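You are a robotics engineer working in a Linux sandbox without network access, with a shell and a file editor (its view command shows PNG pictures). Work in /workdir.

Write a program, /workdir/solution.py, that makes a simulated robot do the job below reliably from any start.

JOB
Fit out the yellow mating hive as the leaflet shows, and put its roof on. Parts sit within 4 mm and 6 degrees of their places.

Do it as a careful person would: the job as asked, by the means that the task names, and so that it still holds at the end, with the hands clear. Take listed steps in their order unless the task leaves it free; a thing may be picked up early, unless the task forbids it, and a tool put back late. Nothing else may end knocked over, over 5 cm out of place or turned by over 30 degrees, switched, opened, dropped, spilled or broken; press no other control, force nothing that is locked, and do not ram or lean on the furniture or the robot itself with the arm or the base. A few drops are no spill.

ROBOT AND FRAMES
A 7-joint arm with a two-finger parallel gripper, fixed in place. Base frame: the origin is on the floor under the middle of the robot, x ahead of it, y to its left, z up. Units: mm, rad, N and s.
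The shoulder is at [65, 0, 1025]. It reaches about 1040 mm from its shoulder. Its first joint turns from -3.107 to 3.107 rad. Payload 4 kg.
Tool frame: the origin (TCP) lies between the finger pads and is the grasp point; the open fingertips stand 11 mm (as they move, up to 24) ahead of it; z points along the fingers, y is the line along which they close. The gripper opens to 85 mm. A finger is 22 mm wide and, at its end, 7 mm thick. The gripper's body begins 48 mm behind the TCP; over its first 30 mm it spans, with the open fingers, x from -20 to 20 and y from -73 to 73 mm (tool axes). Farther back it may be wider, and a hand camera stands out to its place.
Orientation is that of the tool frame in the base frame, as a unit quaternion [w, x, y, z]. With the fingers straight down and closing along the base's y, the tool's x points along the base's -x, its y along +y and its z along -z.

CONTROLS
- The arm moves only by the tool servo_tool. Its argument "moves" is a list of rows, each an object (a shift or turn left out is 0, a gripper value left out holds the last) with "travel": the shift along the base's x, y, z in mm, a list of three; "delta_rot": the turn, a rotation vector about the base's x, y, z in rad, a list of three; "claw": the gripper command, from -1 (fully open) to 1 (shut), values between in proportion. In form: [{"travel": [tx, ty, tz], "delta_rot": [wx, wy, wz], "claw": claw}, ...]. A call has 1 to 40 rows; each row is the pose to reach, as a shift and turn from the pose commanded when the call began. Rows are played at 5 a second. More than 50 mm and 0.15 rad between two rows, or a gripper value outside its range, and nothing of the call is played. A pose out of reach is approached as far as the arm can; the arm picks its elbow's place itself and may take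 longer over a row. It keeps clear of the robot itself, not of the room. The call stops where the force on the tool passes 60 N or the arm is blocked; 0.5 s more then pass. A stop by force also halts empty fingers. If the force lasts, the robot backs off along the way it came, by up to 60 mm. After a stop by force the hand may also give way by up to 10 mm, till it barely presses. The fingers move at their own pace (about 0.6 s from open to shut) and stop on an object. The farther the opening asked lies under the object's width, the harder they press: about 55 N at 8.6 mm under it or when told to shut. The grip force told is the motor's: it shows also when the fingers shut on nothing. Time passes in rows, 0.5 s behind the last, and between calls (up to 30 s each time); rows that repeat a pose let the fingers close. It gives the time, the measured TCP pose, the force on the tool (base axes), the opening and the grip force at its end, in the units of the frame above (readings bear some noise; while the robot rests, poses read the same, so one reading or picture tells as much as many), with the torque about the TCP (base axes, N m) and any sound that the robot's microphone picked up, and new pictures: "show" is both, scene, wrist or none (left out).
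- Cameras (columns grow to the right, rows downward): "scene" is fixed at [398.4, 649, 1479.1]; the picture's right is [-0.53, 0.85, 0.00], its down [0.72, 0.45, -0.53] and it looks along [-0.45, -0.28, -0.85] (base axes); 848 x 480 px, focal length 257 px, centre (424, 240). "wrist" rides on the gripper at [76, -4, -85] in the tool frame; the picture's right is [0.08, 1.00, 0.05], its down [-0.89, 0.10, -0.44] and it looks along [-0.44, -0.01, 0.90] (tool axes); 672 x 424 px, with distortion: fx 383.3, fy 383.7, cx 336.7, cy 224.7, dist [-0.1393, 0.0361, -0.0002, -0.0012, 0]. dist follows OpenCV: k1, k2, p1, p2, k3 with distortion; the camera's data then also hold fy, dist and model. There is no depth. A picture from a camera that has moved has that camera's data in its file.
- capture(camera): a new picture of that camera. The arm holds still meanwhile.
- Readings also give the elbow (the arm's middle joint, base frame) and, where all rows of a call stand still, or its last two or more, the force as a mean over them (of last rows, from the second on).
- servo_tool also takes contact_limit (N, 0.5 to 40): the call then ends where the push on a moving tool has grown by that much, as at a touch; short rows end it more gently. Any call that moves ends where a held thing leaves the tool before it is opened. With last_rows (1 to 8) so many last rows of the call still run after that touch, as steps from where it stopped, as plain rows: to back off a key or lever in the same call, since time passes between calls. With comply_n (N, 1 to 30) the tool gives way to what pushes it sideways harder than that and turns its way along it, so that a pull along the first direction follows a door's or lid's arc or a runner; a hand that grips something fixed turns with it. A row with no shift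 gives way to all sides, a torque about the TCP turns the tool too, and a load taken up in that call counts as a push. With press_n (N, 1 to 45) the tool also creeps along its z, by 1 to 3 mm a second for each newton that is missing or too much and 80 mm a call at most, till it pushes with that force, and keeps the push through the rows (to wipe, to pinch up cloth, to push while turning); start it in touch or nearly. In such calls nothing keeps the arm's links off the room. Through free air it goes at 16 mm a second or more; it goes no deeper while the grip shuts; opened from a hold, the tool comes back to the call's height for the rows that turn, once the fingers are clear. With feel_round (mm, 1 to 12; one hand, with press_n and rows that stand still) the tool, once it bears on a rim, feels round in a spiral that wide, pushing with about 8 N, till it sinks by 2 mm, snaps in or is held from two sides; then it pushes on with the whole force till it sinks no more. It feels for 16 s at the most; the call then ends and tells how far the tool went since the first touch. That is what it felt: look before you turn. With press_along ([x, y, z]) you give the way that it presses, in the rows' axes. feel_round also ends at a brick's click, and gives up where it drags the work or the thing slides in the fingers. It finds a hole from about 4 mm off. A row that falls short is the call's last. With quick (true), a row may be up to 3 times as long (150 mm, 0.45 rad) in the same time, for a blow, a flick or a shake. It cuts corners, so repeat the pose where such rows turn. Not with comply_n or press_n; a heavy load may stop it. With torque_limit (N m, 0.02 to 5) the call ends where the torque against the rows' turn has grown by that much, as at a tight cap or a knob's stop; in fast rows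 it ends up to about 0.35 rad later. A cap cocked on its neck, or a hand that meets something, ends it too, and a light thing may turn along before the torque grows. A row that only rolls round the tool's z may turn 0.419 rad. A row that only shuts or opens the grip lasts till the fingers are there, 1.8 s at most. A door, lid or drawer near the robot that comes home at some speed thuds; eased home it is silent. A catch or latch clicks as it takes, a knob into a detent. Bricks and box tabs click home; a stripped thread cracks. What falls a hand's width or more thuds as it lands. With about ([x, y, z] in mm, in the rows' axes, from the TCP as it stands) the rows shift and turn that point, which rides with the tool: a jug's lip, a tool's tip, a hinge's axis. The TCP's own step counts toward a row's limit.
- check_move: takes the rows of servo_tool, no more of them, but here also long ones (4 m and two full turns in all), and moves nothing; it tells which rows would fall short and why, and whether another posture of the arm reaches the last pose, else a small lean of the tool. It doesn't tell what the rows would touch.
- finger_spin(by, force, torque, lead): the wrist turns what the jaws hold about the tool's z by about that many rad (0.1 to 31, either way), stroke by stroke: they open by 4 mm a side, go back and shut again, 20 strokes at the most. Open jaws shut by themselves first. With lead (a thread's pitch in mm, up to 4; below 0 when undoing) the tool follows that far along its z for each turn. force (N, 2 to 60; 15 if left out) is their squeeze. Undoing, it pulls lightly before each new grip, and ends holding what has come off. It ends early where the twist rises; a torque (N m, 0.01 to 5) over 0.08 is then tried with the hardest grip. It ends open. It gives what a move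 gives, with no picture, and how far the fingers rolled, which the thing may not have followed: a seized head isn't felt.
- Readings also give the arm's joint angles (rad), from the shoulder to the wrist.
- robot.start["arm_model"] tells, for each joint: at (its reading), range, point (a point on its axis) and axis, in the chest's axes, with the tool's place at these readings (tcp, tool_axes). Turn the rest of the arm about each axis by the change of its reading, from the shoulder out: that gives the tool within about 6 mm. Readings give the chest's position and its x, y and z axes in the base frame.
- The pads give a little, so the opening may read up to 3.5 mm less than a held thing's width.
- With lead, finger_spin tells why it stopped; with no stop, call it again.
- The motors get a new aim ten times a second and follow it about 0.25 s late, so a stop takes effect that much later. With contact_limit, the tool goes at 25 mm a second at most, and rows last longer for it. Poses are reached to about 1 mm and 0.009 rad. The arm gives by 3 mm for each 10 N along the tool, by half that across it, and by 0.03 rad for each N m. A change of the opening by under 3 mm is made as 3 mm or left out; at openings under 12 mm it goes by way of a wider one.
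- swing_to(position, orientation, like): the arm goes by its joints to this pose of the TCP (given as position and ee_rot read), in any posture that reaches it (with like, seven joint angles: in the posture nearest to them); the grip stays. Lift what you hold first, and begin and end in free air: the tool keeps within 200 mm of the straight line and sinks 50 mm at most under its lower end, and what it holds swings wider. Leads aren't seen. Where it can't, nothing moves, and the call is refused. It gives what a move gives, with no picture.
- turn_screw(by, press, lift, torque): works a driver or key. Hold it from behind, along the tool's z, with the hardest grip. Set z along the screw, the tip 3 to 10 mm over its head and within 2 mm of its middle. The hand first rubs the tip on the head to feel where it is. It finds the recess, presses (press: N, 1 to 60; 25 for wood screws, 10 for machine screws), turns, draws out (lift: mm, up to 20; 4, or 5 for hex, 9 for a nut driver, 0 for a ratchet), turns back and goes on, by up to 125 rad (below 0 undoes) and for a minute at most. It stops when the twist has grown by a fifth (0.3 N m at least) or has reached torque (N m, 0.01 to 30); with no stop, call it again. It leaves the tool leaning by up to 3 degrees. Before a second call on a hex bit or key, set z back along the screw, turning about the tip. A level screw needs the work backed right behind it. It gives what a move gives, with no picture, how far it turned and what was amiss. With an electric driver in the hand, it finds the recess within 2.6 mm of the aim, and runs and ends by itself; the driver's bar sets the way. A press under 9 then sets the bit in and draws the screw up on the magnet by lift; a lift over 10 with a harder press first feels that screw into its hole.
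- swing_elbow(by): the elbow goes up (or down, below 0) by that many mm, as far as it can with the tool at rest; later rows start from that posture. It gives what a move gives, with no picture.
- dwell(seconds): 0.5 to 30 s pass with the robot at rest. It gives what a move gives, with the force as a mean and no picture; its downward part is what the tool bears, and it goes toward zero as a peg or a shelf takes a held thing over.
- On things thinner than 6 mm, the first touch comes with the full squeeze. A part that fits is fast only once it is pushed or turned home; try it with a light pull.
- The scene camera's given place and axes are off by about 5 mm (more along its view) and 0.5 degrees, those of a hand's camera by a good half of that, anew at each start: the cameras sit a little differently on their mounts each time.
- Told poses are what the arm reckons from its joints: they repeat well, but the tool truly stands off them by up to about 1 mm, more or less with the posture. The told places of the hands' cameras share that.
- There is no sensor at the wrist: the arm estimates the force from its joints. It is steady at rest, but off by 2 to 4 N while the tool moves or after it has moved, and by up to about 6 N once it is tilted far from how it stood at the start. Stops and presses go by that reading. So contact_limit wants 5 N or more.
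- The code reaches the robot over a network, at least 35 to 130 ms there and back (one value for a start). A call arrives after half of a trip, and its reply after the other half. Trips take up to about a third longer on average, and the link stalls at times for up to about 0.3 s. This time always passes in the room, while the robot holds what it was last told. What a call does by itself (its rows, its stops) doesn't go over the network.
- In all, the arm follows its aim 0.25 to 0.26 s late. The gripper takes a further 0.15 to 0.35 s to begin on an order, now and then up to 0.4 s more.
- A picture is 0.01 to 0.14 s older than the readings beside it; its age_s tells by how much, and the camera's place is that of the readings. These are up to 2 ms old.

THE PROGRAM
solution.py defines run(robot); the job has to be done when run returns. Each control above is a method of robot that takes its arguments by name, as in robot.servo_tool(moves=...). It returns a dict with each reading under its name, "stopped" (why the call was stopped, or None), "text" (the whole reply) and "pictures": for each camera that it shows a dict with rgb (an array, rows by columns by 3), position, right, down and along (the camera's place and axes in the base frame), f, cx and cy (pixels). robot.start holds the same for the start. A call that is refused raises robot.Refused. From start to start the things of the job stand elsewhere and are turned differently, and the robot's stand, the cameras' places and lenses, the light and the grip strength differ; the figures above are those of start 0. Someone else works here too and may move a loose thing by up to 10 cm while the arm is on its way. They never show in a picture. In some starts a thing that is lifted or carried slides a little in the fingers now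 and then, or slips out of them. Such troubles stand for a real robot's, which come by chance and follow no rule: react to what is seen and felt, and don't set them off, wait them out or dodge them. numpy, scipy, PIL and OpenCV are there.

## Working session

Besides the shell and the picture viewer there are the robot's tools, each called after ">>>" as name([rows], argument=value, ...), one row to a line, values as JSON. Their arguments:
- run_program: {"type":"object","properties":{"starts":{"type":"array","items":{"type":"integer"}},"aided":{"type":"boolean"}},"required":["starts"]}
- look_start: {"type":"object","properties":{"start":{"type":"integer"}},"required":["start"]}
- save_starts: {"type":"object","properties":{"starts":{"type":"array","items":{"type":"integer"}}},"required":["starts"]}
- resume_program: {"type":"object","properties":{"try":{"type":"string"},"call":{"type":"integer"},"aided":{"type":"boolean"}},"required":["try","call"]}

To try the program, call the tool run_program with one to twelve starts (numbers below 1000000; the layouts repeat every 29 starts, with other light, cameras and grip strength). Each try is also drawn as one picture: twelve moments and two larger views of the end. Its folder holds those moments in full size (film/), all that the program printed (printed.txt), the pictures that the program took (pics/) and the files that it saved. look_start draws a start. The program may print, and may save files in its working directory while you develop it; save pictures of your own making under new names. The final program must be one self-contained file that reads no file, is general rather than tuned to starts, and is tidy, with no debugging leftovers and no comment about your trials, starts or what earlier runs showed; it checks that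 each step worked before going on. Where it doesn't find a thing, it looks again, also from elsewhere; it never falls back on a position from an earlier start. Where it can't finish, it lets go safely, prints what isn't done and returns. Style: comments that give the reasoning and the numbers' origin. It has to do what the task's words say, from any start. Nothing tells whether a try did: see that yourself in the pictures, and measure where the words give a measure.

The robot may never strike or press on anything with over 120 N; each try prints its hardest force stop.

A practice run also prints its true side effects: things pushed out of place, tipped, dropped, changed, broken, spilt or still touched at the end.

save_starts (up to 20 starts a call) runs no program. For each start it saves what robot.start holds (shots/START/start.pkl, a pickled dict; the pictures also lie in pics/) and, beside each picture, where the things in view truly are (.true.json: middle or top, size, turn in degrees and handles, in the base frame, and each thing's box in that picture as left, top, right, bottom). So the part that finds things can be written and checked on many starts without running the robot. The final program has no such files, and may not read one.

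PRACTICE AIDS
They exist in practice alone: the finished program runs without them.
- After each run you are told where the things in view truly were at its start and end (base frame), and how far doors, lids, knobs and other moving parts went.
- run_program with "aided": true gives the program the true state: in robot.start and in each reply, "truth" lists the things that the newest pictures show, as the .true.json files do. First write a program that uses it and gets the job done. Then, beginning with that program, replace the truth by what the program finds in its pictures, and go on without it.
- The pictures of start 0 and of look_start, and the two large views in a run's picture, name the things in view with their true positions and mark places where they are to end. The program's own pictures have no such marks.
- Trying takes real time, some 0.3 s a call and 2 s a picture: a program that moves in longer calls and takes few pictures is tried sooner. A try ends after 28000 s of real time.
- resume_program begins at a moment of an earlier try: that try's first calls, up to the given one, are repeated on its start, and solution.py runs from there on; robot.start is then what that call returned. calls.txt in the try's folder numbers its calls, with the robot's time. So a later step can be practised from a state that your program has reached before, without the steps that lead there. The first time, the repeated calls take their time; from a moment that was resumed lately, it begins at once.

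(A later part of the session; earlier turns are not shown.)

```bash
cd /workdir && cat src/g_job.py
```

```text
# -------------------------------------------------------------------------------------- job

# Survey pictures: bearing and distance of the camera from the shoulder, and its outward lean.
# Together they take in all that the arm can reach between its right and its mast.
SURVEY = ((1.57, 510, 0.25), (1.13, 420, 0.42), (0.61, 420, 0.42), (0.09, 420, 0.42), (-0.44, 420, 0.42))
VANTAGES = (0, 0), (0.1, 170), (0.3, 60), (0, 200)      # changes of bearing and distance from survey to survey
ORDER = ('excluder', 'feeder', 'frame', 'frame', 'frame', 'slide', 'crown board', 'roof')
MOVES, SETBACKS = 24, 9      # the most that one part is granted
# Spreads of a held part in the tool's axes: the play of the fingers; how well it is known where
# they took it; and how far it may have slid and turned between them.
SETTLING, TAKING = (0.3, 1, 0.3, 0.012, 0.003, 0.012), (1.8, 0.1, 1.8, 0.001, 0.01, 0.001)
SLIDING = (7, 0.1, 7, 0.001, 0.12, 0.001)
# Offsets at which a part is tried in its seat, in units of its play.
FEELING = ((0, 0), (0, 0), (0, 1), (0, -1), (1, 0), (-1, 0), (0, 2), (0, -2), (1, 1.5), (-1, -1.5), (1.5, -1), (-1.5, 1),
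           (0, 3), (0, -3), (2, 0.5), (-2, -0.5), (0, 4), (0, -4))


class Job:
    def __init__(self, robot):
        self.robot, self.arm, self.scene = robot, Arm(robot), Scene()
        self.vantages = itertools.cycle(VANTAGES)
        self.view = View(robot.start['pictures']['wrist'], [], [])
        self.plan = Planner(self.arm, self.scene, inverse(self.arm.T) @ self.view.told)

    def picture(self):
        plan = self.plan
        view = self.view = View(self.robot.capture(camera='wrist')['pictures']['wrist'], [], self.scene.things)
        self.arm.T = view.told @ inverse(plan.mount)       # newer than the last reading
        view.T, view.hand = view.told @ self.scene.mount_error, plan.bodies(self.arm.T)
        if plan.held:
            plan.held.T = self.arm.T @ inverse(plan.grip.T)
        return view

    def rise(self):
        if self.plan.headroom(self.arm.aim) < 10:
            self.arm.hoist(self.plan.above(self.arm.aim))

    def travel(self, T):
        self.rise()
        top = self.plan.above(T)
        for angles in self.plan.route(top):
            self.arm.swing(angles)
        if abs(top - T).max() > 1:
            self.arm.hoist(T)

    def picture_from(self, T):
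        self.travel(T)
        return self.picture()

    def look_at(self, thing, side):
        return self.picture_from(self.plan.viewpoint(thing, side))

    def survey(self):
        """Pictures of the whole bench. Each survey is taken from other places than the last, as
        one thing may hide another."""
        shift, reach = next(self.vantages)
        views = []
        for bearing, far, lean in SURVEY:
            outward = level(bearing - shift)
            eye = self.arm.shoulder + (far + reach) * outward + (250 - reach / 2) * Z
            views.append(self.picture_from(self.plan.sighting(eye, (lean - reach / 900) * outward - Z, bearing - shift)))
        return views

    def measure(self):
        """Finds the bench and the things, and calibrates the camera on them."""
        scene, arm = self.scene, self.arm
        views = self.survey()
        scene.begin(views)
        for kind in list(RESTS)[1:]:
            scene.things += [scene.make(kind, pose(), found=False) for _ in range(ORDER.count(kind) or 1)]
            scene.find(kind, views)
            if kind in ('crown board', 'hive', 'slide'):
                scene.calibrate(views, (4, 3, 2))
        scene.find_leaflet(views)
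        scene.things.append(Thing('robot', ROBOT, pose(arm.shoulder)))
        # Only with the hand turned and tilted does an error of the mount differ from a shift of the things.
        hive = self.hive
        if not hive.found:
            raise Trouble('the hive was not found')
        for spin in (-1.6, 0, 1.6):
            T = standing(hive.middle, arm.bearing(hive.middle) + spin) @ DOWNWARD
            views.append(self.picture_from(self.plan.above(T, 80)))
            scene.align(views[-1])
        scene.calibrate(views, (5, 3, 2, 2))
        scene.update(views)
        scene.find_bench(views)
        if min(support(outlines([view], hive)) for view in views[-3:]) < 0.5:
            raise Trouble('the hive does not show at one place in all pictures')

    def seek(self, part, hints=()):
        """Looks from four sides for a part that may lie anyhow. If it shows only weakly or far from
        the middle, it is looked at again there; if not at all, the places round about are searched."""
        scene, first = self.scene, part.T
        part.found, self.plan.tallest = False, 1.8 * RIM      # it may stand on top of something
        for search_round in range(6):
            views, guess = [], part.middle
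            for azimuth in self.arm.bearing(guess) + (np.arange(4) + (search_round + 1) / 2) * np.pi / 2:
                with contextlib.suppress(Trouble):
                    views.append(self.look_at(part, 1.5 * Z + level(azimuth)))
            scene.confirm(views)
            worth, part.T = scene.hunt(part, views, [part.T, *hints]) if views else (0, first)
            if worth > (0 if search_round else 0.04) and np.linalg.norm((part.middle - guess)[:2]) < 90:
                part.found = True
                for kind in RESTS:      # it may have pushed something aside
                    scene.find(kind, views)
                break
            if not worth:
                part.T = moved(first, 170 * level(self.arm.bearing(guess) + search_round * np.pi / 2))
        else:
            part.T = first
        self.plan.tallest = RIM

    def take_stock(self, kind, hints):
        """Clears the hand, and finds anew all that is not yet fitted."""
        held = self.plan.held
        self.put_back()
        self.rise()
        self.arm.grip(WIDEST)
        if held and not held.found:
            self.seek(held, [self.origin.T, *hints])
        self.scene.update(self.survey())
        for part in self.scene.all(kind):
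            if not part.found:
                self.seek(part, hints)

    @property
    def hive(self):
        return self.scene.all('hive')[0]

    def seats(self, holder, place, depth, home, play, drop=0, yaws=(0, np.pi)):
        size = self.scene.size
        return [Seat(holder, standing(size * np.array(place), yaw), size * depth, size * home, play, drop)
                for yaw in yaws]

    def slots(self, part):
        """Seats in the slotted block, where the slide can stand while the hand changes its grip."""
        block = self.scene.all('block')[0]
        places = (SHORT_SLOT, 0), (5, np.pi / 2), (42, np.pi / 2), (80, np.pi / 2)
        return [seat for y, yaw in places if part.kind == 'slide' and block.found for seat in self.seats(
            block, (0, y, SLOT_FLOOR), SLOT_TOP - SLOT_FLOOR, 13, (1, 0.5), drop=6, yaws=(yaw, yaw + np.pi))]

    def haul(self, plate, seats):
        """Drags a plate that cannot be gripped a stretch toward the bench's edge."""
        plan, slide = self.plan, self.scene.all('slide')[0]
        haul = Haul(plan, plate, seats)
        if slide.found and haul.sweeps(slide) and sum(thing is slide for thing, _ in plan.tried) < 3:
            if self.carry(slide, [], [[seat for seat in plan.clearings(slide) if not haul.sweeps(slide.at(seat.T))]]):
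                return
        self.drag(plate, haul.next_leg(), STRADDLE)

    def drag(self, part, poses, opening):
        """Sets the fingertips on a part, draws it along the tool's poses, and finds it again."""
        arm = self.arm
        arm.grip(opening)
        self.travel(moved(poses[0], 20 * Z))
        arm.line(moved(poses[0], -8 * Z), 1, contact_limit=TOUCH)
        # With 10 N on them the fingertips hold the part better than the bench does.
        offset = pose(difference(poses[0], arm.aim)[0])
        arm.play([offset @ T for A, B in zip(poses[:1] + poses, poses) for T in waypoints(A, B, 3)],
                 press_n=10, press_along=[0, 0, -1], contact_limit=30)
        part.T, arm.aim = arm.T @ inverse(poses[0]) @ part.T, arm.T
        arm.line(moved(arm.aim, 30 * Z), 5)
        arm.aim = arm.T
        self.rise()
        arm.grip(WIDEST)
        self.seek(part)

    def take(self, part, grip, views):
        """Grips a part and lifts it clear."""
        arm, plan, scooping = self.arm, self.plan, grip.scoop is not None
        goal = entered(part, Seat(None, part.T), grip).T @ grip.T
        opening = plan.opening(part, goal, grip.width)[0]
        arm.grip(opening)
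        self.scene.refit(part, views + [self.picture_from(goal @ pose(-BACK_OFF * Z))])
        self.origin = entered(part, plan.present_seat(part), grip)
        goal = self.origin.T @ grip.T
        arm.move(goal @ pose(-0.7 * BACK_OFF * Z), contact_limit=BUMP)
        if arm.line(goal, 3, contact_limit=TOUCH) and scooping:
            arm.line(moved(goal, self.origin.aside), 3, contact_limit=BUMP)
        goal = moved(goal, scooping * self.origin.aside)
        short = np.linalg.norm(difference(arm.T, goal)[0])
        if short < 3:
            arm.grip(0)
        # The pads give by up to 3.5 mm, and a skewed part turns square to them.
        if short >= 3 or not (-4.5 if grip.firm else -11) < arm.opening - grip.width < 2:
            felt = f'stopped {short:.0f} mm short of' if short >= 3 else f'shut to {arm.opening} mm on'
            self.withdraw(opening)
            raise Trouble(f'the fingers {felt} the {part.kind}')
        # The pads have centred and squared the part; its other three freedoms stay as they were.
        shift, rotation = difference(pose(), inverse(goal) @ arm.T)
        self.taken = grip.T @ moved(pose(), shift * (1, 0, 1), rotation * Y)
        plan.held, plan.grip = part, grip._replace(T=self.taken)
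        if self.origin.aside.any() and not scooping:
            arm.move(moved(arm.aim, self.origin.aside), contact_limit=BUMP)
        arm.move(moved(arm.aim, (self.origin.depth + HOVER) * Z), contact_limit=25)

    def check_hold(self, view):
        """Measures how the part sits in the fingers. If it slides at all, it is mostly downward, as
        it is turned now or was on its way. Where the picture tells nothing, the last measure stands."""
        plan, tool = self.plan, self.arm.T
        T = tool @ inverse(self.taken)
        up = T[:3, :3] @ self.origin.T[2, :3]
        ups = unit(np.linspace(Z, up, 1 if up[2] > 0.9 else 4))
        trials = [(moved(T, -sink * up), (SETTLING, TAKING, SETTLING), 0.045 * np.sqrt(sink))
                  for sink, up in [(0, Z), *itertools.product((3, 5, 7, 10, 13), ups)]]
        trials += [(start, (SETTLING, SLIDING, SETTLING), 0.25) for start in (plan.held.T, moved(T, -7 * Z))]
        best_fit(plan.held, [view], trials, tool @ pose(12 * Z))
        if support(outlines([view], plan.held)) > SURE:
            plan.grip = plan.grip._replace(T=inverse(plan.held.T) @ tool)

    def put(self, seat):
        """Lowers the held part into a seat until it bears there, and lets go. Where it is caught
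        on the way, it is lifted a little, looked at again and tried a little to one side."""
        arm, plan, part = self.arm, self.plan, self.plan.held
        wide = part.kind in ('crown board', 'roof')       # these hide the hive below them

        def over(height, offset=(0, 0)):
            return moved(seat_pose(seat) @ pose((*offset, 0)) @ plan.grip.T, height * Z)

        def look():
            if seat.holder:
                self.check_hold(self.picture())
                if not wide:
                    self.scene.refit(seat.holder, [self.view])

        if wide and seat.holder:      # a last look on the way, as someone may have moved the hive
            if shows(self.picture_from(plan.lookout(over(0), seat.holder, self.view)), seat.holder) < 0.45:
                self.scene.refit(seat.holder, [self.view])
        aside = (0, -4 if part.kind == 'slide' and seat.holder is self.hive else 0)    # off the wall
        self.travel(plan.above(over(seat.depth + HOVER, aside)))
        look()
        height = seat.depth
        arm.hoist(over(height + 8, aside))
        for offset in np.array(FEELING) * seat.play:
            look()
            if arm.line(over(height + 4, offset), 2, contact_limit=TOUCH):
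                arm.line(over(-12, offset), 2, contact_limit=TOUCH)
            height = arm.T[2, 3] - over(0)[2, 3]
            if height < -10:
                raise Trouble(f'nothing bears the {part.kind} at its place')
            if height < seat.home:
                part.T = seat_pose(seat)
                return self.withdraw(min(plan.opening(part, arm.T, plan.grip.width)[0], arm.opening + 11))
            arm.move(moved(arm.aim, 7 * Z), 3)
        raise Trouble(f'the {part.kind} stops {height:.0f} mm above its place')

    def withdraw(self, opening):
        """Opens the fingers as far as given, and takes them out along their axis."""
        self.plan.held = None
        self.arm.grip(opening)
        self.arm.line(self.arm.aim @ pose(-BACK_OFF * Z), contact_limit=BUMP)
        self.rise()
        self.arm.grip(WIDEST)

    def put_back(self):
        """Sets a held part down where it came from, or else in another free place, or else on
        whatever is below it. One that has slipped out is thought to lie under the hand."""
        arm, plan, part = self.arm, self.plan, self.plan.held
        if not part:
            return
        seats = [seat for seat in plan.clearings(part) + self.slots(part) if plan.merit(part, seat, plan.grip) > -np.inf]
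        for seat in [self.origin, *seats[:2], None][int(self.origin.aside.any()):]:
            with contextlib.suppress(Trouble):
                arm.grip(0)
                part.T = arm.T @ inverse(plan.grip.T)
                fall = (self.scene.table - part.heights.min()) * Z
                if arm.opening < plan.grip.width / 2:
                    plan.held, part.T, part.found = None, moved(part.T, fall), False
                elif seat:
                    self.put(seat)
                else:
                    arm.line(moved(arm.aim, fall), contact_limit=TOUCH)
                    part.T = arm.T @ inverse(plan.grip.T)
                    self.withdraw(arm.opening + 11)
            if not plan.held:
                return
        raise Trouble(f'the {part.kind} cannot be set down')

    def inspect(self, thing, twist):
        """Looks at a thing from two sides, and at the hive if the thing is on it. If it does not
        show, it is looked at from two other sides. Gives the views."""
        fitted = thing.gap(self.hive) < 2
        T = (self.hive if fitted else thing).T
        front = -1.3 * T[:3, 1] * (1, 1, 0) * (thing.kind in ('slide', 'roof'))      # from there the entrance shows
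        for turned, least in ((twist, SURE), (twist + 0.7, FAINT + 0.05)):
            views = [self.look_at(thing, 1.3 * Z + apply(turn(s * turned * Z), front + s * level(yaw_of(T))))
                     for s in SIDES]
            with contextlib.suppress(Trouble):
                if fitted:
                    self.scene.refit(self.hive, views, least)
                if self.scene.refit(thing, views, least):
                    if thing.kind == 'slide' and thing.T[2, 2] < 0.9:
                        self.scene.find_knob(thing, views)
                    return views
        thing.found = False
        raise Trouble(f'the {thing.kind} was not found')

    def carry(self, part, views, stages):
        """Moves a part to a seat of the earliest stage that it can reach. Tells whether there was one."""
        grip, seat = self.plan.choose(part, stages)
        if grip:
            if seat.holder and not (seat.holder is self.hive and seat.holder.found):
                self.inspect(seat.holder, 0)      # it may be out of view once the part is held
            self.plan.tried.append((part, grip))
            self.take(part, grip, views)
            self.put(seat)
        return bool(grip)

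    def install(self, kind, seats):
        """Gets a part into one of its seats, and ends only when it has been seen there."""
        plan, failed = self.plan, []

        def turn_of(part):
            """A part that has reached the hive comes first, and one that lies under another last."""
            return plan.hindrance(part) > 3, part.gap(self.hive) > 2, failed.count(part), misfit(part, seats)

        part = trouble = None
        for _ in range(MOVES):
            try:
                if trouble:
                    self.take_stock(kind, [seat_pose(seats[0])])
                part = min((thing for thing in self.scene.loose if thing.kind == kind), key=turn_of)
                if trouble and failed.count(part) % 4 == 3:      # its pose may be wrong although it fits
                    self.seek(part)
                views = self.inspect(part, -0.4 * (len(failed) % 3 == 2))
                if misfit(part, seats) < 0.9:
                    part.holder = self.hive
                    return
                if kind == 'excluder':
                    if not self.carry(part, views, [seats]):
                        self.haul(part, seats)
                elif not self.carry(part, views, [seats, self.slots(part)] + 2 * [plan.clearings(part)]):
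                    self.drag(part, plan.way_out(part), PINCH)
                trouble = None
            except Trouble as met:
                if len(failed) == SETBACKS:
                    raise
                print(f'Looking again, as {met}.')
                trouble, failed = met, failed + [part]
        raise Trouble(f'the {kind} could not be brought to its place')

    def stand_clear(self):
        self.put_back()
        self.travel(self.plan.above(self.arm.aim, 120))

    def work(self):
        for tries_left in range(len(VANTAGES))[::-1]:
            try:
                self.measure()
                break
            except Trouble as met:
                if not tries_left:
                    raise
                print(f'Looking again, as {met}.')
        hive = self.hive
        self.install('excluder', self.seats(hive, (GROOVE, 0, FLOOR), RIM - FLOOR, 22, (1, 1.5)))
        self.install('feeder', self.seats(hive, (68, 0, FLOOR), RIM - FLOOR, 15, (2, 2)))
        for x in NOTCHES:
            self.install('frame', self.seats(hive, (x, 0, NOTCH - 78), RIM - NOTCH + 78, 8.3, (1, 1), drop=7))
        self.install('slide', self.seats(hive, (ENTRANCE, -WALL - GUIDE_GAP / 2, FLOOR), GUIDE_TOP - FLOOR, 18, (1.5, 0.8),
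                                         drop=8, yaws=[0]))
        self.install('crown board', self.seats(hive, (0, 0, LEDGE), RIM - LEDGE, 2.3, (1.5, 1.5)))
        self.install('roof', self.seats(hive, (0, 0, RIM - EAVES), EAVES, 5, (1.5, 1.5)))


def run(robot):
    job = Job(robot)
    try:
        job.work()
        print('The hive is fitted out and has its roof on.')
    except (Trouble, robot.Refused) as trouble:
        fitted = [thing.kind for thing in job.scene.things if thing.holder]
        print(f'Not done, as {trouble}. Still to be fitted: {", ".join(ORDER[len(fitted):])}.')
    with contextlib.suppress(Trouble, robot.Refused):
        job.stand_clear()
```

```bash
cd /workdir && sed -n 200,232p src/f_plan.py && cat src/e_arm.py
```

```text
                        lever = np.linalg.norm(entry[:3, 3] - part.shape.middle)
                        grip, held = Grip(T, width, 30 + (300 + 3 * lever) / np.sqrt(area)), area
                if grip:
                    yield grip

    def choose(self, part, stages):
        """The grip and the seat for a part's next move. The first of the stages lists the seats
        in which it is to end. Where no one grip suits both ends of the way, it goes by a seat of
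        the next stage, and so on, and is taken anew there. A grip that the part has had counts less."""
        @functools.lru_cache(None)
        def carried(stage, g):
            """The best merit of the way on with a grip, and the seat to which it leads first."""
            merits = [self.merit(part, seat, grips[g]) for seat in stages[stage]]
            return max((merit + resting(stage, s) if stage and merit > -np.inf else merit, s)
                       for s, merit in enumerate(merits))

        @functools.lru_cache(None)
        def resting(stage, s):
            onward = [carried(stage - 1, g)[0] for g in range(len(grips))]
            return max(merit + self.merit(part, stages[stage][s], grip) if merit > -np.inf else merit
                       for merit, grip in zip(onward, grips))

        spare = [grip.T for thing, grip in self.tried if thing is part]
        here, stages, grips = self.present_seat(part), list(filter(None, stages)), []
        for more in grips_of(part.kind, self.scene.size), self.makeshift_grips(part), scoops_of(part):
            grips += more
            resting.cache_clear()
            taking = [self.merit(part, entered(part, here, grip), grip) - 25 * sum(np.allclose(grip.T, T) for T in spare)
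                      for grip in grips]
            for stage, seats in enumerate(stages):
                merit, g = max((merit + carried(stage, g)[0] if merit > -np.inf else merit, g)
                               for g, merit in enumerate(taking))
                if merit > -np.inf:


# -------------------------------------------------------------------------------------- arm

class Trouble(Exception):
    """A step did not work; the message tells what was seen or felt."""


TOUCH, BUMP = 6, 14     # N: the force reading wanders by 4 N, and by more on long or tilting moves
DOWNWARD = pose(axes=np.diag([1.0, -1, -1]))     # fingers down, the camera on the side of +x
MAST = np.array([-115, 174])      # the robot's own mast, from the shoulder
MAST_ROOM = 85                    # the radii of the mast and of a link, and a little air
ROBOT = Shape([(span(70), span(70), (-285, 70)), (span(35, MAST[0]), span(35, MAST[1]), (-285, 900)),
               ((-150, 105), (-135, 213), (-1025, -285))])      # the arm's foot, the mast, the pedestal


def bent(roll, bend):
    """The rotation of a pair of joints: about the link, then across it."""
    c, s, C, S = np.cos(roll), np.sin(roll), np.cos(bend), np.sin(bend)
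    return np.array([[c * C, -s, c * S], [s * C, c, s * S], [-S, 0, C]])


def pointing(direction, near):
    """Roll and bend that point a link, with the roll within a quarter turn of near."""
    roll, bend = np.arctan2(direction[1], direction[0]), np.arctan2(np.hypot(*direction[:2]), direction[2])
    return (roll, bend) if abs(wrap(roll - near)) < np.pi / 2 else (wrap(roll + np.pi), -bend)


def mast_room(elbows, wrist):
    """The air between the links and the mast, whose head is 50 mm wider, for each of the elbows."""
    along = np.linspace(0, 1, 12)[:, None, None]
    links = np.vstack([along * elbows, elbows + along * (wrist - elbows)])
    return (np.linalg.norm(links[..., :2] - MAST, axis=2) - np.clip(links[..., 2] - 330, 0, 50)).min(0) - MAST_ROOM


class Arm:
    """Moves the tool, and tells which poses are in reach with the elbow up."""

    def __init__(self, robot):
        self.robot = robot
        self.read(robot.start)
        self.aim = self.T
        model = robot.start['arm_model']
        chest = pose(robot.start['chest position'], np.array(robot.start['chest axes']).T)
        joints = apply(chest, model['point'])
        self.shoulder = np.append(joints[0][:2], joints[1][2])
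        self.upper = np.linalg.norm(joints[3] - joints[1])
        self.lower = np.linalg.norm(joints[5] - joints[3])
        self.hand = np.linalg.norm(apply(chest, model['tcp']) - joints[5])
        self.limits = np.array(model['range'])[:, 1]
        self.stretch = self.upper + self.lower - 8     # leaves the elbow bent by 0.3 rad

    def read(self, reply):
        self.reply = reply
        self.T = pose(reply['position'], Rotation.from_quat(np.roll(reply['ee_rot'], -1)).as_matrix())
        self.opening = reply['grip_width']
        self.angles = np.array(reply['joint angles'])

    def bearing(self, place):
        return np.arctan2(place[1] - self.shoulder[1], place[0] - self.shoulder[0])

    def wrist(self, T):
        return T[:3, 3] - self.hand * T[:3, 2] - self.shoulder

    def elbow(self, T):
        """The elbow, from the shoulder, as high as the mast allows; and the room left there."""
        wrist = self.wrist(T)
        far, ahead = min(np.linalg.norm(wrist), self.stretch), unit(wrist)
        part = (far ** 2 + self.upper ** 2 - self.lower ** 2) / (2 * far)
        right = unit(np.cross(ahead, Z)) * np.sqrt(max(self.upper ** 2 - part ** 2, 1))
        swivel = np.arange(0, 0.95, 0.1)[:, None]
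        elbows = part * ahead + np.cos(swivel) * np.cross(right, ahead) + np.sin(swivel) * right
        room = mast_room(elbows, wrist)
        best = np.minimum(room, 25).argmax()
        return elbows[best], room[best]

    def joints(self, T, near=np.zeros(7)):
        """The joint angles for a pose. Of the wrist's two postures, that nearer to near is taken."""
        wrist, elbow = self.wrist(T), self.elbow(T)[0]
        first = pointing(elbow, np.arctan2(wrist[1], wrist[0]))
        forearm = unit(wrist - elbow) @ bent(*first)
        second = np.arctan2(forearm[1], forearm[0]), np.arccos(forearm[2])
        R = bent(*first) @ bent(*second)
        third = pointing(T[:3, 2] @ R, -near[4])
        x = -T[:3, 0] @ R @ bent(*third)
        return np.array([*first, *second, *third, np.arctan2(x[1], x[0])]) * (1, 1, -1, 1, -1, 1, -1)

    def tool(self, q):
        upper = bent(q[0], q[1])
        lower = upper @ bent(-q[2], q[3])
        R = lower @ bent(-q[4], q[5]) @ bent(np.pi - q[6], 0)
        return pose(self.shoulder + self.upper * upper[:, 2] + self.lower * lower[:, 2] + self.hand * R[:, 2], R)

    def slack(self, T):
        """How far a pose is from the arm's nearest limit, in mm (0.01 rad count as 1 mm); below
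        0 it is out of reach. A straight wrist counts as a limit, as the joints flip there."""
        wrist = self.wrist(T)
        reach = min(self.stretch - np.linalg.norm(wrist), np.linalg.norm(wrist[:2]) - 170)
        if reach < 0:
            return reach
        q = self.joints(T)
        joints = (self.limits - abs(q) - (0.2, 0.2, 0.2, 0.08, 0.2, 0.05, 0.2)).min()
        return min(reach, 2 * self.elbow(T)[1], 100 * joints, 100 * (abs(q[5]) - 0.2))

    def drawn_in(self, T):
        """The pose, shifted level toward the shoulder or away from it as far as the arm's reach asks for."""
        for step in np.minimum(np.arange(1, 35), 10):
            wrist, spare = self.wrist(T), self.limits - self.joints(T)
            if np.linalg.norm(wrist) < self.stretch and min(spare[3], spare[5]) > 0.05:
                break
            T = moved(T, (-step if spare[3] > 0.05 else step) * unit(wrist * [1, 1, 0]))
        return T

    def plumb_line(self, low, start, end):
        """Poses above a low one, from one height of the TCP to another, drawn in where they must be."""
        heights = np.linspace(start, end, int(abs(end - start) / 15) + 2)
        return [self.drawn_in(moved(low, (height - low[2, 3]) * Z)) for height in heights]

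    def steered(self, q, place):
        """A posture with its shoulder and elbow turned so that the TCP comes as near a place as it can."""
        free = np.eye(7)[[0, 1, 3]]
        for _ in range(8):
            tcp = self.tool(q)[:3, 3]
            slopes = np.array([self.tool(q + 1e-3 * joint)[:3, 3] - tcp for joint in free]) * 1e3
            q = q + np.linalg.solve(slopes @ slopes.T + 50 ** 2 * np.eye(3), slopes @ (place - tcp)) @ free     # damped
            q[3] = np.clip(q[3], 0.3, self.limits[3] - 0.08)
        return q

    def mast_room(self, q):
        return mast_room(self.upper * bent(*q[:2])[:, 2], self.wrist(self.tool(q)))[0]

    def swing(self, angles):
        """Goes to a posture with all joints turning evenly. Left to itself the arm lets its elbow
        drift sideways until it meets the mast; this way the posture is known at all times. Short
        stretches keep the tool as near the straight line as swing_to demands."""
        if self.mast_room(self.angles) < 5:
            self.line(turn(-0.13 * Z, self.shoulder) @ self.aim)      # close to the mast swing_to balks
        count = int(abs(angles - self.angles).max() / 1.3) + 1
        for q in np.linspace(self.angles, angles, count + 1)[1:]:
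            if not self.swung(q):
                for between in np.linspace(self.angles, q, 5)[1:]:
                    if not self.swung(between):
                        self.move(self.tool(between))

    def swung(self, q):
        """Tells whether one call of swing_to has reached a posture."""
        T = self.tool(q)
        quaternion = np.roll(Rotation.from_matrix(T[:3, :3]).as_quat(), 1)
        try:
            self.read(self.robot.swing_to(position=T[:3, 3].tolist(), orientation=quaternion.tolist(), like=q.tolist()))
        except self.robot.Refused:
            return False
        return self.arrived(T)

    def arrived(self, T):
        """Rows count from the last aim; after a stop or a shortfall, from where the tool got to."""
        shift, rotation = difference(self.T, T)
        done = not self.reply['stopped'] and np.linalg.norm(shift) < 6 and np.linalg.norm(rotation) < 0.05
        self.aim = T if done and 'out of reach' not in self.reply['text'] else self.T
        if 'left the tool' in self.reply['text']:
            raise Trouble('the part has slipped out of the fingers')
        return done

    def play(self, poses, **options):
        rows = [{'travel': shift.tolist(), 'delta_rot': rotation.tolist()}
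                for shift, rotation in (difference(self.aim, T) for T in poses)]
        self.read(self.robot.servo_tool(moves=rows, **options))
        return self.arrived(poses[-1])

    def line(self, T, pace=20, **options):
        """Goes straight to a pose, by at most pace mm a row. Tells whether it got there."""
        start = self.aim
        shift, rotation = difference(start, T)
        count = int(max(np.linalg.norm(shift) / pace, np.linalg.norm(rotation) / 0.1)) + 1
        for poses in np.array_split(waypoints(start, T, count), (count + 39) // 40):
            if not self.play(poses, **options):
                if "on the row's line" in self.reply['text']:
                    share = difference(start, self.T)[0] @ shift / max(shift @ shift, 1)
                    self.aim = moved(start, share * shift, share * rotation)
                return False
        return True

    def insist(self, arrived):
        if arrived:
            return
        if self.reply['stopped']:
            raise Trouble('the hand has met something')
        # An elbow that has drifted to the mast would bar all further rows, so it is swung back.
        q = self.angles + wrap(self.joints(self.T, self.angles) - self.angles)
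        self.swung(np.clip(q, 0.1 - self.limits, self.limits - 0.1))
        raise Trouble('the arm fell short of its aim')

    def move(self, T, pace=20, **options):
        self.insist(self.line(T, pace, **options))

    def hoist(self, T):
        """Goes up or down to a pose, along the plumb line of the lower end."""
        low = min(T, self.aim, key=lambda end: end[2, 3])
        self.insist(self.play(self.plumb_line(low, self.aim[2, 3], T[2, 3]), contact_limit=BUMP))

    def grip(self, opening):
        self.read(self.robot.servo_tool(moves=[{'claw': float(np.clip(1 - 2 * opening / WIDEST, -1, 1))}]))
        self.arrived(self.aim)
```

```bash
cd /workdir && cat dev/lib.py dev/i7.py dev/wrap.py dev/x11.py dev/mkres.py dev/b3.py dev/lg.sh
```

```text
import glob as _g
from common import *
for _f in sorted(_g.glob('/workdir/src/*.py')): exec(compile(open(_f).read(),_f,'exec'))
np.set_printoptions(suppress=True,precision=2,linewidth=220)
def tool_of(p): return pose(p['tcp'],Rotation.from_quat(np.roll(p['q'],-1)).as_matrix())
def view_of(p,things=()):
    T=tool_of(p); lens=apply(inverse(T),p['position']) if 'scene' not in p['name'] else np.array([80,0,-83.])
    v=View(p,[Thing('hand',hand_shape(p['grip'],tuple(lens)),T)],things); v.rgb=p['rgb']; v.name=p['name']; return v
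def truth_of(P):
    out={}
    for p in P:
        for t in p['truth'] or []:
            L=out.setdefault(t['name'],[])
            if all(np.linalg.norm(np.subtract(t['centre'],o['centre']))>8 for o in L): L.append(t)
    return out
def overlay(v,things,k=1.0,col=(0,255,255)):
    im=up(gam(v.rgb),k)
    for t in things:
        for l in outlines([v],t):
            w,o=l.match(2)
            for q,ww,oo in zip(l.pixels,w/l.weight,o): cv2.circle(im,tuple(np.round(((q+.5)*k-.5)*16).astype(int).tolist()),14,col if ww*np.exp(-.5*oo*oo)>.35 else (255,0,255),-1,cv2.LINE_AA,4)
    return im
RUNS=['012_start%d'%s for s in range(29,39)]+['011_start%d'%s for s in (10,15,18)]

NAMES={'hive':'hive body','roof':'hive roof','crown board':'crown board','frame':'wax frame','stand':'frame stand','feeder':'fondant feeder','excluder':'queen excluder','block':'slotted block','slide':'entrance slide','leaflet':'mating hive leaflet'}
def err(t,T):
    L=T.get(NAMES[t.kind])
    if not L: return '?'
    m=t.middle; o=min(L,key=lambda o:np.linalg.norm(o['centre']-m)); per=360 if t.kind in ('hive','block','leaflet') else 180
    return '%.0f,%.0f,%.0f/%.0f'%(*(m-o['centre']),(np.degrees(yaw_of(t.T))-o['yaw']+per/2)%per-per/2)
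def crop(v,t,k=5,h=56,things=None,out=400,at=None):
    im=overlay(v,things or [t],k); c=((v.project(t.middle if at is None else at)+.5)*k).astype(int); c=np.clip(c,0,im.shape[1::-1]); im=cv2.copyMakeBorder(im,*[h*k]*4,0)
    return cv2.resize(im[c[1]:c[1]+2*h*k,c[0]:c[0]+2*h*k],(out,out),interpolation=cv2.INTER_AREA)
class FakeRobot:
    def __init__(s,start): s.start=start
def true_scene(s):
    L={}
    for q in (s,s+29):
        if q<40:
            for t in truth(q):
                if q==s or t['name'] not in L or L[t['name']][0]['q']==q: t['q']=q; L.setdefault(t['name'],[]).append(t)
    h=L['hive body'][0]; S=Scene(); S.table=h['foot_top_z'][0]; S.size=k=h['size'][0]/224
    def add(kind,t,rest=pose()):
        th=S.make(kind,standing((0,0,S.table),np.radians(t['yaw']))@pose(rest[:3,3]*k,rest[:3,:3])); th.T=moved(th.T,(t['centre']-th.middle)*[1,1,0]); S.things.append(th); return th
    for kind in ('hive','roof','crown board','feeder'): add(kind,L[NAMES[kind]][0])
    F=[add('frame',t,pose((0,0,21))) for t in L['wax frame']]
    S.things.append(S.make('stand',standing((*np.mean([f.middle[:2] for f in F],0),S.table),yaw_of(F[0].T))))
    e=add('excluder',L['queen excluder'][0],pose((0,0,6))); S.things.append(S.make('block',S.within(e,(0,-42.5,-6))))
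    t=L['entrance slide'][0]; add('slide',t,RESTS['slide'][t['tilt']>85][0])
    if 'mating hive leaflet' in L:
        t=L['mating hive leaflet'][0]
        S.things.append(Thing('leaflet',Shape([(span(245), (0.72 * z - 40, 185), (z, z + 29)) for z in range(0, 290, 29)]),standing((*t['centre'][:2],S.table),np.radians(t['yaw']))@pose((0,30-t['size'][1]/2,0))))
    st=load(s); a=Arm(FakeRobot(st)); w=st['pictures']['wrist']
    S.things.append(Thing('robot',ROBOT,pose(a.shoulder)))
    return S,Planner(a,S,inverse(a.T)@pose(w['position'],square(np.column_stack([w['right'],w['down'],w['along']]))))
def run_dir(r): return _g.glob(f'/workdir/runs/{r.split("_")[0].zfill(3)}_start{r.split("_")[1]}')[0]
def pic(r,n):
    d=run_dir(r); f=sorted(_g.glob(d+'/pics/*_wrist.png'),key=lambda p:int(os.path.basename(p).split('_')[0]))[1+captures(r).index(n)][:-4]
    m=json.load(open(f+'.json')); m['rgb']=cv2.imread(f+'.png')[...,::-1]; return m
def load_fit(r,i):
    f=pickle.load(open(run_dir(r)+'/fits.pickle','rb'))[i]; S=Scene(); S.size=f['size']; S.table=f['table']
    S.things+=[S.make(*o) for o in f['others']]; t=S.make(f['kind'],f['T']); S.things.append(t); V=[]
    for n,meta,T,hands in f['views']:
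        p=dict(meta,rgb=pic(r,n)['rgb']); v=View(p,[Thing('hand',Shape([list(zip(a,b)) for a,b in zip(lo,hi)]),H) for lo,hi,H in hands],S.things); v.T=T; v.rgb=p['rgb']; V.append(v)
    return f,S,t,V
def D(A,B):
    s,r=difference(pose(),inverse(A)@B); return '[%.1f %.1f %.1f | %.1f %.1f %.1f]'%(*s,*np.degrees(r))
def captures(r): return [int(l.split()[0]) for l in open(run_dir(r)+'/calls.txt') if 'capture' in l]
def first_views(r,things,count=5):
    f=run_dir(r)+'/start.pickle'; st=pickle.load(open(f,'rb')) if os.path.exists(f) else load(int(r.split('_')[1])); a=Arm(FakeRobot(st)); mount=inverse(a.T)@View(st['pictures']['wrist'],[],[]).told; V=[]
    for n in captures(r)[:count]:
        p=pic(r,n); v=View(p,[],things); v.hand=[Thing('hand',hand_shape(85,tuple(mount[:3,3])),v.told@inverse(mount))]; v.rgb=p['rgb']; V.append(v)
    return V
LEAF=Shape([(span(245), (0.72 * z - 10, 215), (z, z + 29)) for z in range(0, 290, 29)])
def scene_of(st):
    S=Scene(); S.table,S.size,S.mount_error=st['table'],st['size'],st['mount_error']
    if 'places' in st: S.places=st['places']; lo,hi,T=st['bench']; S.bench=Thing('bench',Shape([list(zip(lo[0],hi[0]))]),T)
    for kind,T,held,found in st['things']:
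        t=S.make(kind,T) if kind in MODELS else Thing(kind,globals().get('LEAFLET',LEAF) if kind=='leaflet' else ROBOT,T); t.found,t.holder=found,held or None; S.things.append(t)
    for t in S.things:
        if t.holder: t.holder=S.all('hive')[0]
    return S
def views_of(r,L,S):
    V=[]
    for n,meta,T,hands in L:
        p=dict(meta,rgb=pic(r,n)['rgb']); v=View(p,[Thing('hand',Shape([list(zip(a,b)) for a,b in zip(lo,hi)]),H) for lo,hi,H in hands],S.things); v.T=T; v.rgb=p['rgb']; V.append(v)
    return V
def seeks(r): return pickle.load(open(run_dir(r)+'/seeks.pickle','rb'))
def load_seek(r,i):
    f=seeks(r)[i]; S=scene_of(f); return f,S,S.things[f['index']],views_of(r,f['views'],S)
def planner_of(r,f,S): return Planner(Arm(FakeRobot(pickle.load(open(run_dir(r)+'/start.pickle','rb')))),S,f['mount'])
DROPRUNS=['23_0']+['24_%d'%i for i in range(1,12)]
from g6 import *
for r,i in (('41_1',11),('41_111',5)):
    f,S,t,V=load_seek(r,i); P=planner_of(r,f,S); t.found=True; t0=time.time()
    try: W=P.way_out(t)
    except Trouble as e: print(e,time.time()-t0); continue
    print(len(W),difference(W[0],W[-1]),W[0][:3,2],time.time()-t0); t.T=W[-1]@inverse(W[0])@t.T
    J=Job.__new__(Job); J.scene=S; J.plan=P
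    fin=J.seats(J.hive,(ENTRANCE,-WALL-GUIDE_GAP/2,FLOOR),GUIDE_TOP-FLOOR,18,(1.5,.8),drop=8,yaws=[0])
    g,seat=P.choose(t,[fin,J.slots(t)]+2*[P.clearings(t)]); print(g and (g.cost,seat.holder and seat.holder.kind))
f,S,t,V=load_seek('41_1',16); P=planner_of('41_1',f,S); t.found=True; print([shows(v,t) for v in V]); save('a.png',grid([crop(v,t,3,140,out=500) for v in V[:2]],2))
fin=seats_of(S,'roof')
for _ in range(4):
    g,seat=P.choose(t,[fin]+2*[P.clearings(t)]); print(g and (g.T[:3,3],g.width,g.cost,seat.T[2,2]))
    if not g or seat.holder: break
    t.T=seat.T


# ---- development wrapper
import pickle, time, traceback, sys
np.set_printoptions(suppress=True, precision=1, linewidth=220, sign=' ')
_log = None; _n = [0]; _job = [None]; _truth = [None]
def L(*a): print(*a, file=_log, flush=True)
def D(A, B):
    s, r = difference(pose(), inverse(A) @ B); return '[%.1f %.1f %.1f | %.1f %.1f %.1f]' % (*s, *np.degrees(r))
NAMES={'hive':'hive body','roof':'hive roof','crown board':'crown board','frame':'wax frame','stand':'frame stand','feeder':'fondant feeder','excluder':'queen excluder','block':'slotted block','slide':'entrance slide','leaflet':'mating hive leaflet'}
def _err(t):
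    Ls = [o for o in _truth[0] or [] if o['name'] == NAMES.get(t.kind)]
    if not Ls: return ''
    m = t.middle; o = min(Ls, key=lambda o: np.linalg.norm(o['centre'] - m)); per = 360 if t.kind in ('hive', 'block', 'leaflet') else 180
    return 'ERR %.1f,%.1f,%.1f/%.1f tilt %s' % (*(m - o['centre']), (np.degrees(yaw_of(t.T)) - o['yaw'] + per / 2) % per - per / 2, o.get('tilt'))
class _Proxy:
    def __init__(s, r): s._r = r; s.start = r.start; s.Refused = r.Refused
    def __getattr__(s, k):
        f = getattr(s._r, k)
        def g(**kw):
            r = f(**kw); _n[0] += 1
            if k == 'capture': _truth[0] = r.get('truth')
            return r
        return g
def _patch(cls, name):
    def deco(f):
        old = getattr(cls, name); setattr(cls, name, lambda self, *a, **k: f(old, self, *a, **k))
    return deco
@_patch(Arm, 'arrived')
def _(old, s, T):
    sh, ro = difference(T, s.T); snd = [l for l in s.reply['text'].split('\n') if l.split(':')[0] not in ('time','position','ee_rot','force','wrist_torque','grip_width','gripper_force','joint angles','elbow','chest position','chest axes','truth','mean force','stops so far',"joints allow a turn about the tool's z of")]
    L('   #%d t%.0f' % (_n[0], s.reply['time']), sys._getframe(2).f_code.co_name[:4], s.T[:3, 3].round(), 'e', sh, ro * 1000, 'F', s.reply['force'], 'w', s.opening, *[x.replace('the force on the tool changed by as much as was asked','TOUCH').split("; the commanded")[0][:200] for x in snd]); return old(s, T)
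@_patch(View, '__init__')
def _(old, s, p, *a):
    old(s, p, *a); s.n = _n[0]; s.meta = {k: v for k, v in p.items() if k != 'rgb'}
_bf = best_fit; _fits = []
def best_fit(thing, views, trials, frame):
    T0 = thing.T; _bf(thing, views, trials, frame); M = pose(thing.shape.middle); r = ['%.2f(%.0f)' % (shows(l.view, thing), l.weight.sum()) for l in outlines(views, thing)]
    L('  fit%d' % len(_fits), thing.kind, sys._getframe(1).f_code.co_name[0] + '.' + sys._getframe(2).f_code.co_name, [v.n for v in views], *r, D(T0 @ M, thing.T @ M), _err(thing))
    S = _job[0].scene
    _fits.append(dict(kind=thing.kind, T0=T0, T=thing.T, trials=trials, frame=frame, size=S.size, table=S.table, r=r, others=[(t.kind, t.T) for t in S.things if t is not thing and t.kind in MODELS], views=[(v.n, v.meta, v.T, [(h.shape.lo, h.shape.hi, h.T) for h in v.hand if h.shape is not thing.shape]) for v in views], truth=_truth[0]))
def _trace(cls, name):
    @_patch(cls, name)
    def _(old, s, *a, **k):
        L(name.upper(), *[x.kind for x in a if isinstance(x, Thing)], *[x for x in a if isinstance(x, str)], 'cpu %.0f' % time.process_time())
        return old(s, *a, **k)
for _k in ('drag', 'take', 'put', 'withdraw', 'take_stock', 'put_back', 'install'):
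    if hasattr(Job, _k): _trace(Job, _k)
@_patch(Trouble, '__init__')
def _(old, s, *a): old(s, *a); L('TROUBLE', *a)
@_patch(Job, '__init__')
def _(old, s, r): _job[0] = s; old(s, r)
@_patch(Job, 'measure')
def _(old, s, *a):
    r = old(s, *a); S = s.scene
    L('MEASURED table %.1f size %.4f (%.1f) mount' % (S.table, S.size, S.size * 224), D(pose(), S.mount_error), *['\n   %s %s %.0f %s' % (t.kind, t.middle, np.degrees(yaw_of(t.T)), _err(t)) for t in S.things]); return r
@_patch(Planner, 'choose')
def _(old, s, part, *a):
    g, seat = old(s, part, *a)
    if g: L('  choose %.0f+%.0f' % (s.merit(part, entered(part, s.present_seat(part), g), g), s.merit(part, seat, g)), g.T[:3, 3], 'lean %.0f w %.0f' % (np.degrees(np.arccos(-g.T[2, 2])), g.width), g.firm if g.scoop is None else 'SCOOP%.0f' % g.cost, seat.holder and seat.holder.kind)
    return g, seat
@_patch(Scene, 'update')
def _(old, s, views):
    T = [t.middle for t in s.loose]; old(s, views)
    L('  update', *['%s %s %.2f moved %.0f;' % (t.kind, t.found, support(outlines(views, t)), np.linalg.norm(t.middle - m)) for t, m in zip(s.loose, T) if not t.found or np.linalg.norm(t.middle - m) > 3])
@_patch(Scene, 'hunt')
def _(old, s, t, views, hints):
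    _seeks.append(dict(_state(), kind=t.kind, index=s.things.index(t), views=_views(views), truth=[o for o in _truth[0] or [] if o['name'] == NAMES[t.kind]], hints=hints))
    w, T = old(s, t, views, hints)
    L('  hunt%d' % (len(_seeks) - 1), t.kind, len(views), 'w %.3f' % w, t.at(T).middle - s.table * Z, 'off %.0f tilt %.0f' % (np.linalg.norm((t.at(T).middle - t.middle)[:2]), np.degrees(np.arccos(np.clip(T[2, 2], -1, 1)))), _err(t.at(T)), *[u.kind for u in s.things if not u.found and u is not t]); return w, T
@_patch(Job, 'check_hold')
def _(old, s, v):
    G = s.plan.grip.T; old(s, v); L('  hold', D(G, s.plan.grip.T), 'total', D(s.taken, s.plan.grip.T))
@_patch(Arm, 'line')
def _(old, s, T, pace=20, **k):
    r = old(s, T, pace, **k); f = sys._getframe(2)
    if f.f_code.co_name == 'put' and (not r or T[2, 3] < f.f_locals['over'](-2)[2, 3]): L('  height %.1f' % (s.T[2, 3] - f.f_locals['over'](0)[2, 3]), f.f_locals['offset'])
    return r
@_patch(Job, 'inspect')
def _(old, s, part, *a):
    r = old(s, part, *a)
    if part.gap(s.hive) < 2: L('  seen', part.kind, D(s.hive.T, part.T), '/k', apply(inverse(s.hive.T), part.T[:3, 3]) / s.scene.size)
    return r
_states = []; _DROPS = {}; _rng = np.random.default_rng(0); _seeks = []
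def _state():
    j = _job[0]; S = j.scene
    return dict(n=_n[0], start={k: j.robot.start[k] for k in ('arm_model', 'chest position', 'chest axes')}, mount=j.plan.mount, table=S.table, size=S.size, mount_error=S.mount_error,
                things=[(t.kind, t.T, bool(t.holder), t.found) for t in S.things], places=S.places, bench=(S.bench.shape.lo, S.bench.shape.hi, S.bench.T))
def _views(V): return [(v.n, v.meta, v.T, [(h.shape.lo, h.shape.hi, h.T) for h in v.hand]) for v in V]
@_patch(Job, 'picture')
def _(old, s):
    r = old(s)
    if s.scene.bench: _states.append(_state())
    return r
@_patch(Arm, 'swing')
def _(old, s, angles):
    held = _job[0].plan.held; todo = _DROPS.get(held.kind) if held else None
    if todo and todo[0] is not None:
        Ts = [s.tool(q) for q in np.linspace(s.angles, angles, 400)]; way = np.cumsum([0] + [np.linalg.norm(difference(a, b)[0]) for a, b in zip(Ts, Ts[1:])])
        f = sys._getframe(2); more = f.f_code.co_name == 'travel' and abs(angles - s.joints(f.f_locals['top'])).max() > 1e-6 or (held.kind in ('roof', 'crown board') and f.f_back.f_code.co_name == 'picture_from')
        if more and todo[0] > way[-1]: todo[0] -= way[-1]; return old(s, angles)
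        t = np.cumsum([0] + [max(np.linalg.norm(difference(a, b)[0]) / 25, np.linalg.norm(difference(a, b)[1]) / 0.13) for a, b in zip(Ts, Ts[1:])])
        idx = np.searchsorted(t, np.arange(1, t[-1])).tolist()[:36] + [399] * (3 if t[-1] < 36 else 0); dist = min(todo.pop(0), way[idx[-3]]); k = int(np.searchsorted(way[idx], dist)); idx = idx[:k + 2]
        rows = [dict(travel=difference(s.aim, Ts[i])[0].tolist(), delta_rot=difference(s.aim, Ts[i])[1].tolist(), **({'claw': 1 - 2 * min(s.opening + 14, 85) / 85} if j >= k - 1 else {})) for j, i in enumerate(idx)]
        s.read(s.robot.servo_tool(moves=rows)); s.aim = Ts[idx[-1]] if np.linalg.norm(difference(s.T, Ts[idx[-1]])[0]) < 4 else s.T; L('DROPPED', held.kind, 'after %.0f' % dist)
        raise Trouble('the part has slipped out of the fingers')
    return old(s, angles)
@_patch(Job, 'withdraw')
def _(old, s, *a):
    todo = _DROPS.get(s.plan.held.kind) if s.plan.held else None
    if todo and todo[0] is None: todo.pop(0)
    return old(s, *a)
_run = run
def run(robot):
    global _log, _rng
    _rng = np.random.default_rng(int(abs(sum(robot.start['position'])) * 1000))
    _log = open('log.txt', 'w'); t0 = time.time()
    pickle.dump(robot.start, open('start.pickle', 'wb'))
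    try: _run(_Proxy(robot))
    except Exception: L(traceback.format_exc()); print('CRASH')
    L('END real %.0f cpu %.0f calls %d' % (time.time() - t0, time.process_time(), _n[0]))
    for n, o in (('fits', _fits), ('states', _states), ('seeks', _seeks)): pickle.dump(o, open(n + '.pickle', 'wb'))
@_patch(Job, 'install')
def _(old, s, kind, seats):
    try: old(s, kind, seats)
    except Trouble as t:
        print('FAILED', kind, t); L('TROUBLE FAILED', kind)
        with contextlib.suppress(Trouble): s.put_back()
        raise
_print = print
def print(*a, **k):
    if k or not str(a[0]).startswith('Looking'): _print(*a, **k)
_run0 = _run
def _run(robot):
    d = lambda: max(_rng.uniform(-0.3, 1), 0) ** 1.5 * 260 + 1
    _DROPS.update({'slide': [d(), None, d()], 'frame': [None] * int(_rng.integers(3)) + [d()], ('roof', 'crown board', 'feeder')[_rng.integers(3)]: [d()]})
    _run0(robot)
# mkres.py RUN STATE body.py : builds solution.py = src + wrap + restored state + body
import sys, base64, zlib, re
from lib import *
r, idx, body = sys.argv[1], int(sys.argv[2]), sys.argv[3]
d = run_dir(r)
if os.path.exists(d + '/states.pickle'):
    st = [s for s in pickle.load(open(d + '/states.pickle', 'rb')) if s['n'] <= idx][-1]
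else:
    s0 = pickle.load(open(d + '/start.pickle', 'rb')); a = Arm(FakeRobot(s0))
    f = [f for f in pickle.load(open(d + '/fits.pickle', 'rb')) if f['views'][-1][0] <= idx][-1]
    n, meta, T, _ = f['views'][-1]; told = View(dict(meta, rgb=np.zeros((4, 4, 3))), [], []).told
    m = re.search(r'leaflet \[(.*?)\] (\S+)', open(d + '/log.txt').read())
    L = standing(np.array(m[1].split(), float), np.radians(float(m[2]))) @ pose((0, -102.5, -145))
    things = [(k, T_, False, True) for k, T_ in f['others'] + [(f['kind'], f['T'])]] + [('leaflet', L, False, True)]
    st = dict(n=n, start={k: s0[k] for k in ('arm_model', 'chest position', 'chest axes')}, mount=inverse(a.T) @ View(s0['pictures']['wrist'], [], []).told,
              table=f['table'], size=f['size'], mount_error=inverse(told) @ T, things=things, bench=[t[1][:3, 3] for t in things[:-1]])
blob = base64.b64encode(zlib.compress(pickle.dumps(st))).decode()
src = ''.join(open(f).read() for f in sorted(_g.glob('/workdir/src/*.py'))) if 0 else ''.join(open(f).read() for f in sorted(glob.glob('/workdir/src/*.py')))
src += open('/workdir/dev/wrap.py').read() + '\n_BLOB = %r\n_N0 = %d\n' % (blob, idx) + open('/workdir/dev/restore.py').read() + open(body).read()
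compile(src, 'solution.py', 'exec'); open('/workdir/solution.py', 'w').write(src); print('state at', st['n'])
def body(job):
    hive = job.hive; job.scene.all('slide')[0].found = True
    job.install('slide', job.seats(hive, (ENTRANCE, -WALL - GUIDE_GAP / 2, FLOOR), GUIDE_TOP - FLOOR, 18, (1.5, 0.8), drop=8, yaws=[0])); print('OK')
#!/bin/sh
for d in /workdir/runs/$1_start${2:-*}; do python3 - $d <<'P'
import sys,re
out=['== '+sys.argv[1].split('start')[1]]
for l in open(sys.argv[1]+'/log.txt'):
    l=l.strip()
    if l.startswith('fit'): last=re.sub(r' \[[^]]*\]| tilt.*','',l)
    if l.startswith('INSTALL'): out.append('|'+l.split()[1][:2])
    elif l.startswith('choose') and 'lean' in l:
        m=re.match(r'(-?\w+)\+(-?\w+)',l.split()[1]); out.append('>'+l.split()[-1][:1]+('(%s)'%l.split()[1] if min(float(m[1]),float(m[2]))<45 else '')+'S'*('SCOOP' in l))
    elif l.startswith('height'): out.append('%.0f'%float(l.split()[1]))
    elif 'TOUCH' in l or 'left the tool' in l: pass
    elif l.startswith('TROUBLE'): out.append('!!'+(last if 'not show' in l else 'SLIP' if 'slipped' in l else l[8:60])+'!!')
    elif l.startswith('#') and not re.search(r'w [\d.]+$',l): out.append('<'+l.split()[0]+l.split(' w ')[1][4:80].replace('stopped in row','').replace('the arm was ','')+'>')
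    elif l.startswith('hold'):
        v=[float(x) for x in re.findall(r'-?[\d.]+',l)][:6]
        if max(map(abs,v[:3]))>2.5 or max(map(abs,v[3:]))>1.5: out.append('hold(%.0f,%.0f,%.0f|%.0f)'%(*v[:3],max(v[3:],key=abs)))
    elif l.startswith('hunt'):
        w=l.split(); e=re.search(r'ERR ([-\d.,]+)/\S+ tilt (\S+)(.*)',l); out.append('%s(%s o%s T%s %s)'%(w[0],w[4][1:4],l.split('off ')[1].split()[0],l.split('tilt ')[1].split()[0],'e%.0f T%s%s'%(max(abs(float(x)) for x in e[1].split(',')),e[2],e[3]) if e else ''))
    elif l.startswith('update '):
        u=[x.strip() for x in l[7:].split(';') if x and ('False' in x or int(x.split()[-1])>8)]
        if u: out.append('update(%s)'%'; '.join(u))
    elif l.startswith(('DROPPED','DRAG')): out.append(l[:4])
    elif l.startswith('END') or 'Error' in l: out.append(l[:100])
print(" ".join(out).replace("DROP !!SLIP!!","DROP").replace("out of reach, approached as far as the arm can","OOR")[:700])
P
done
```

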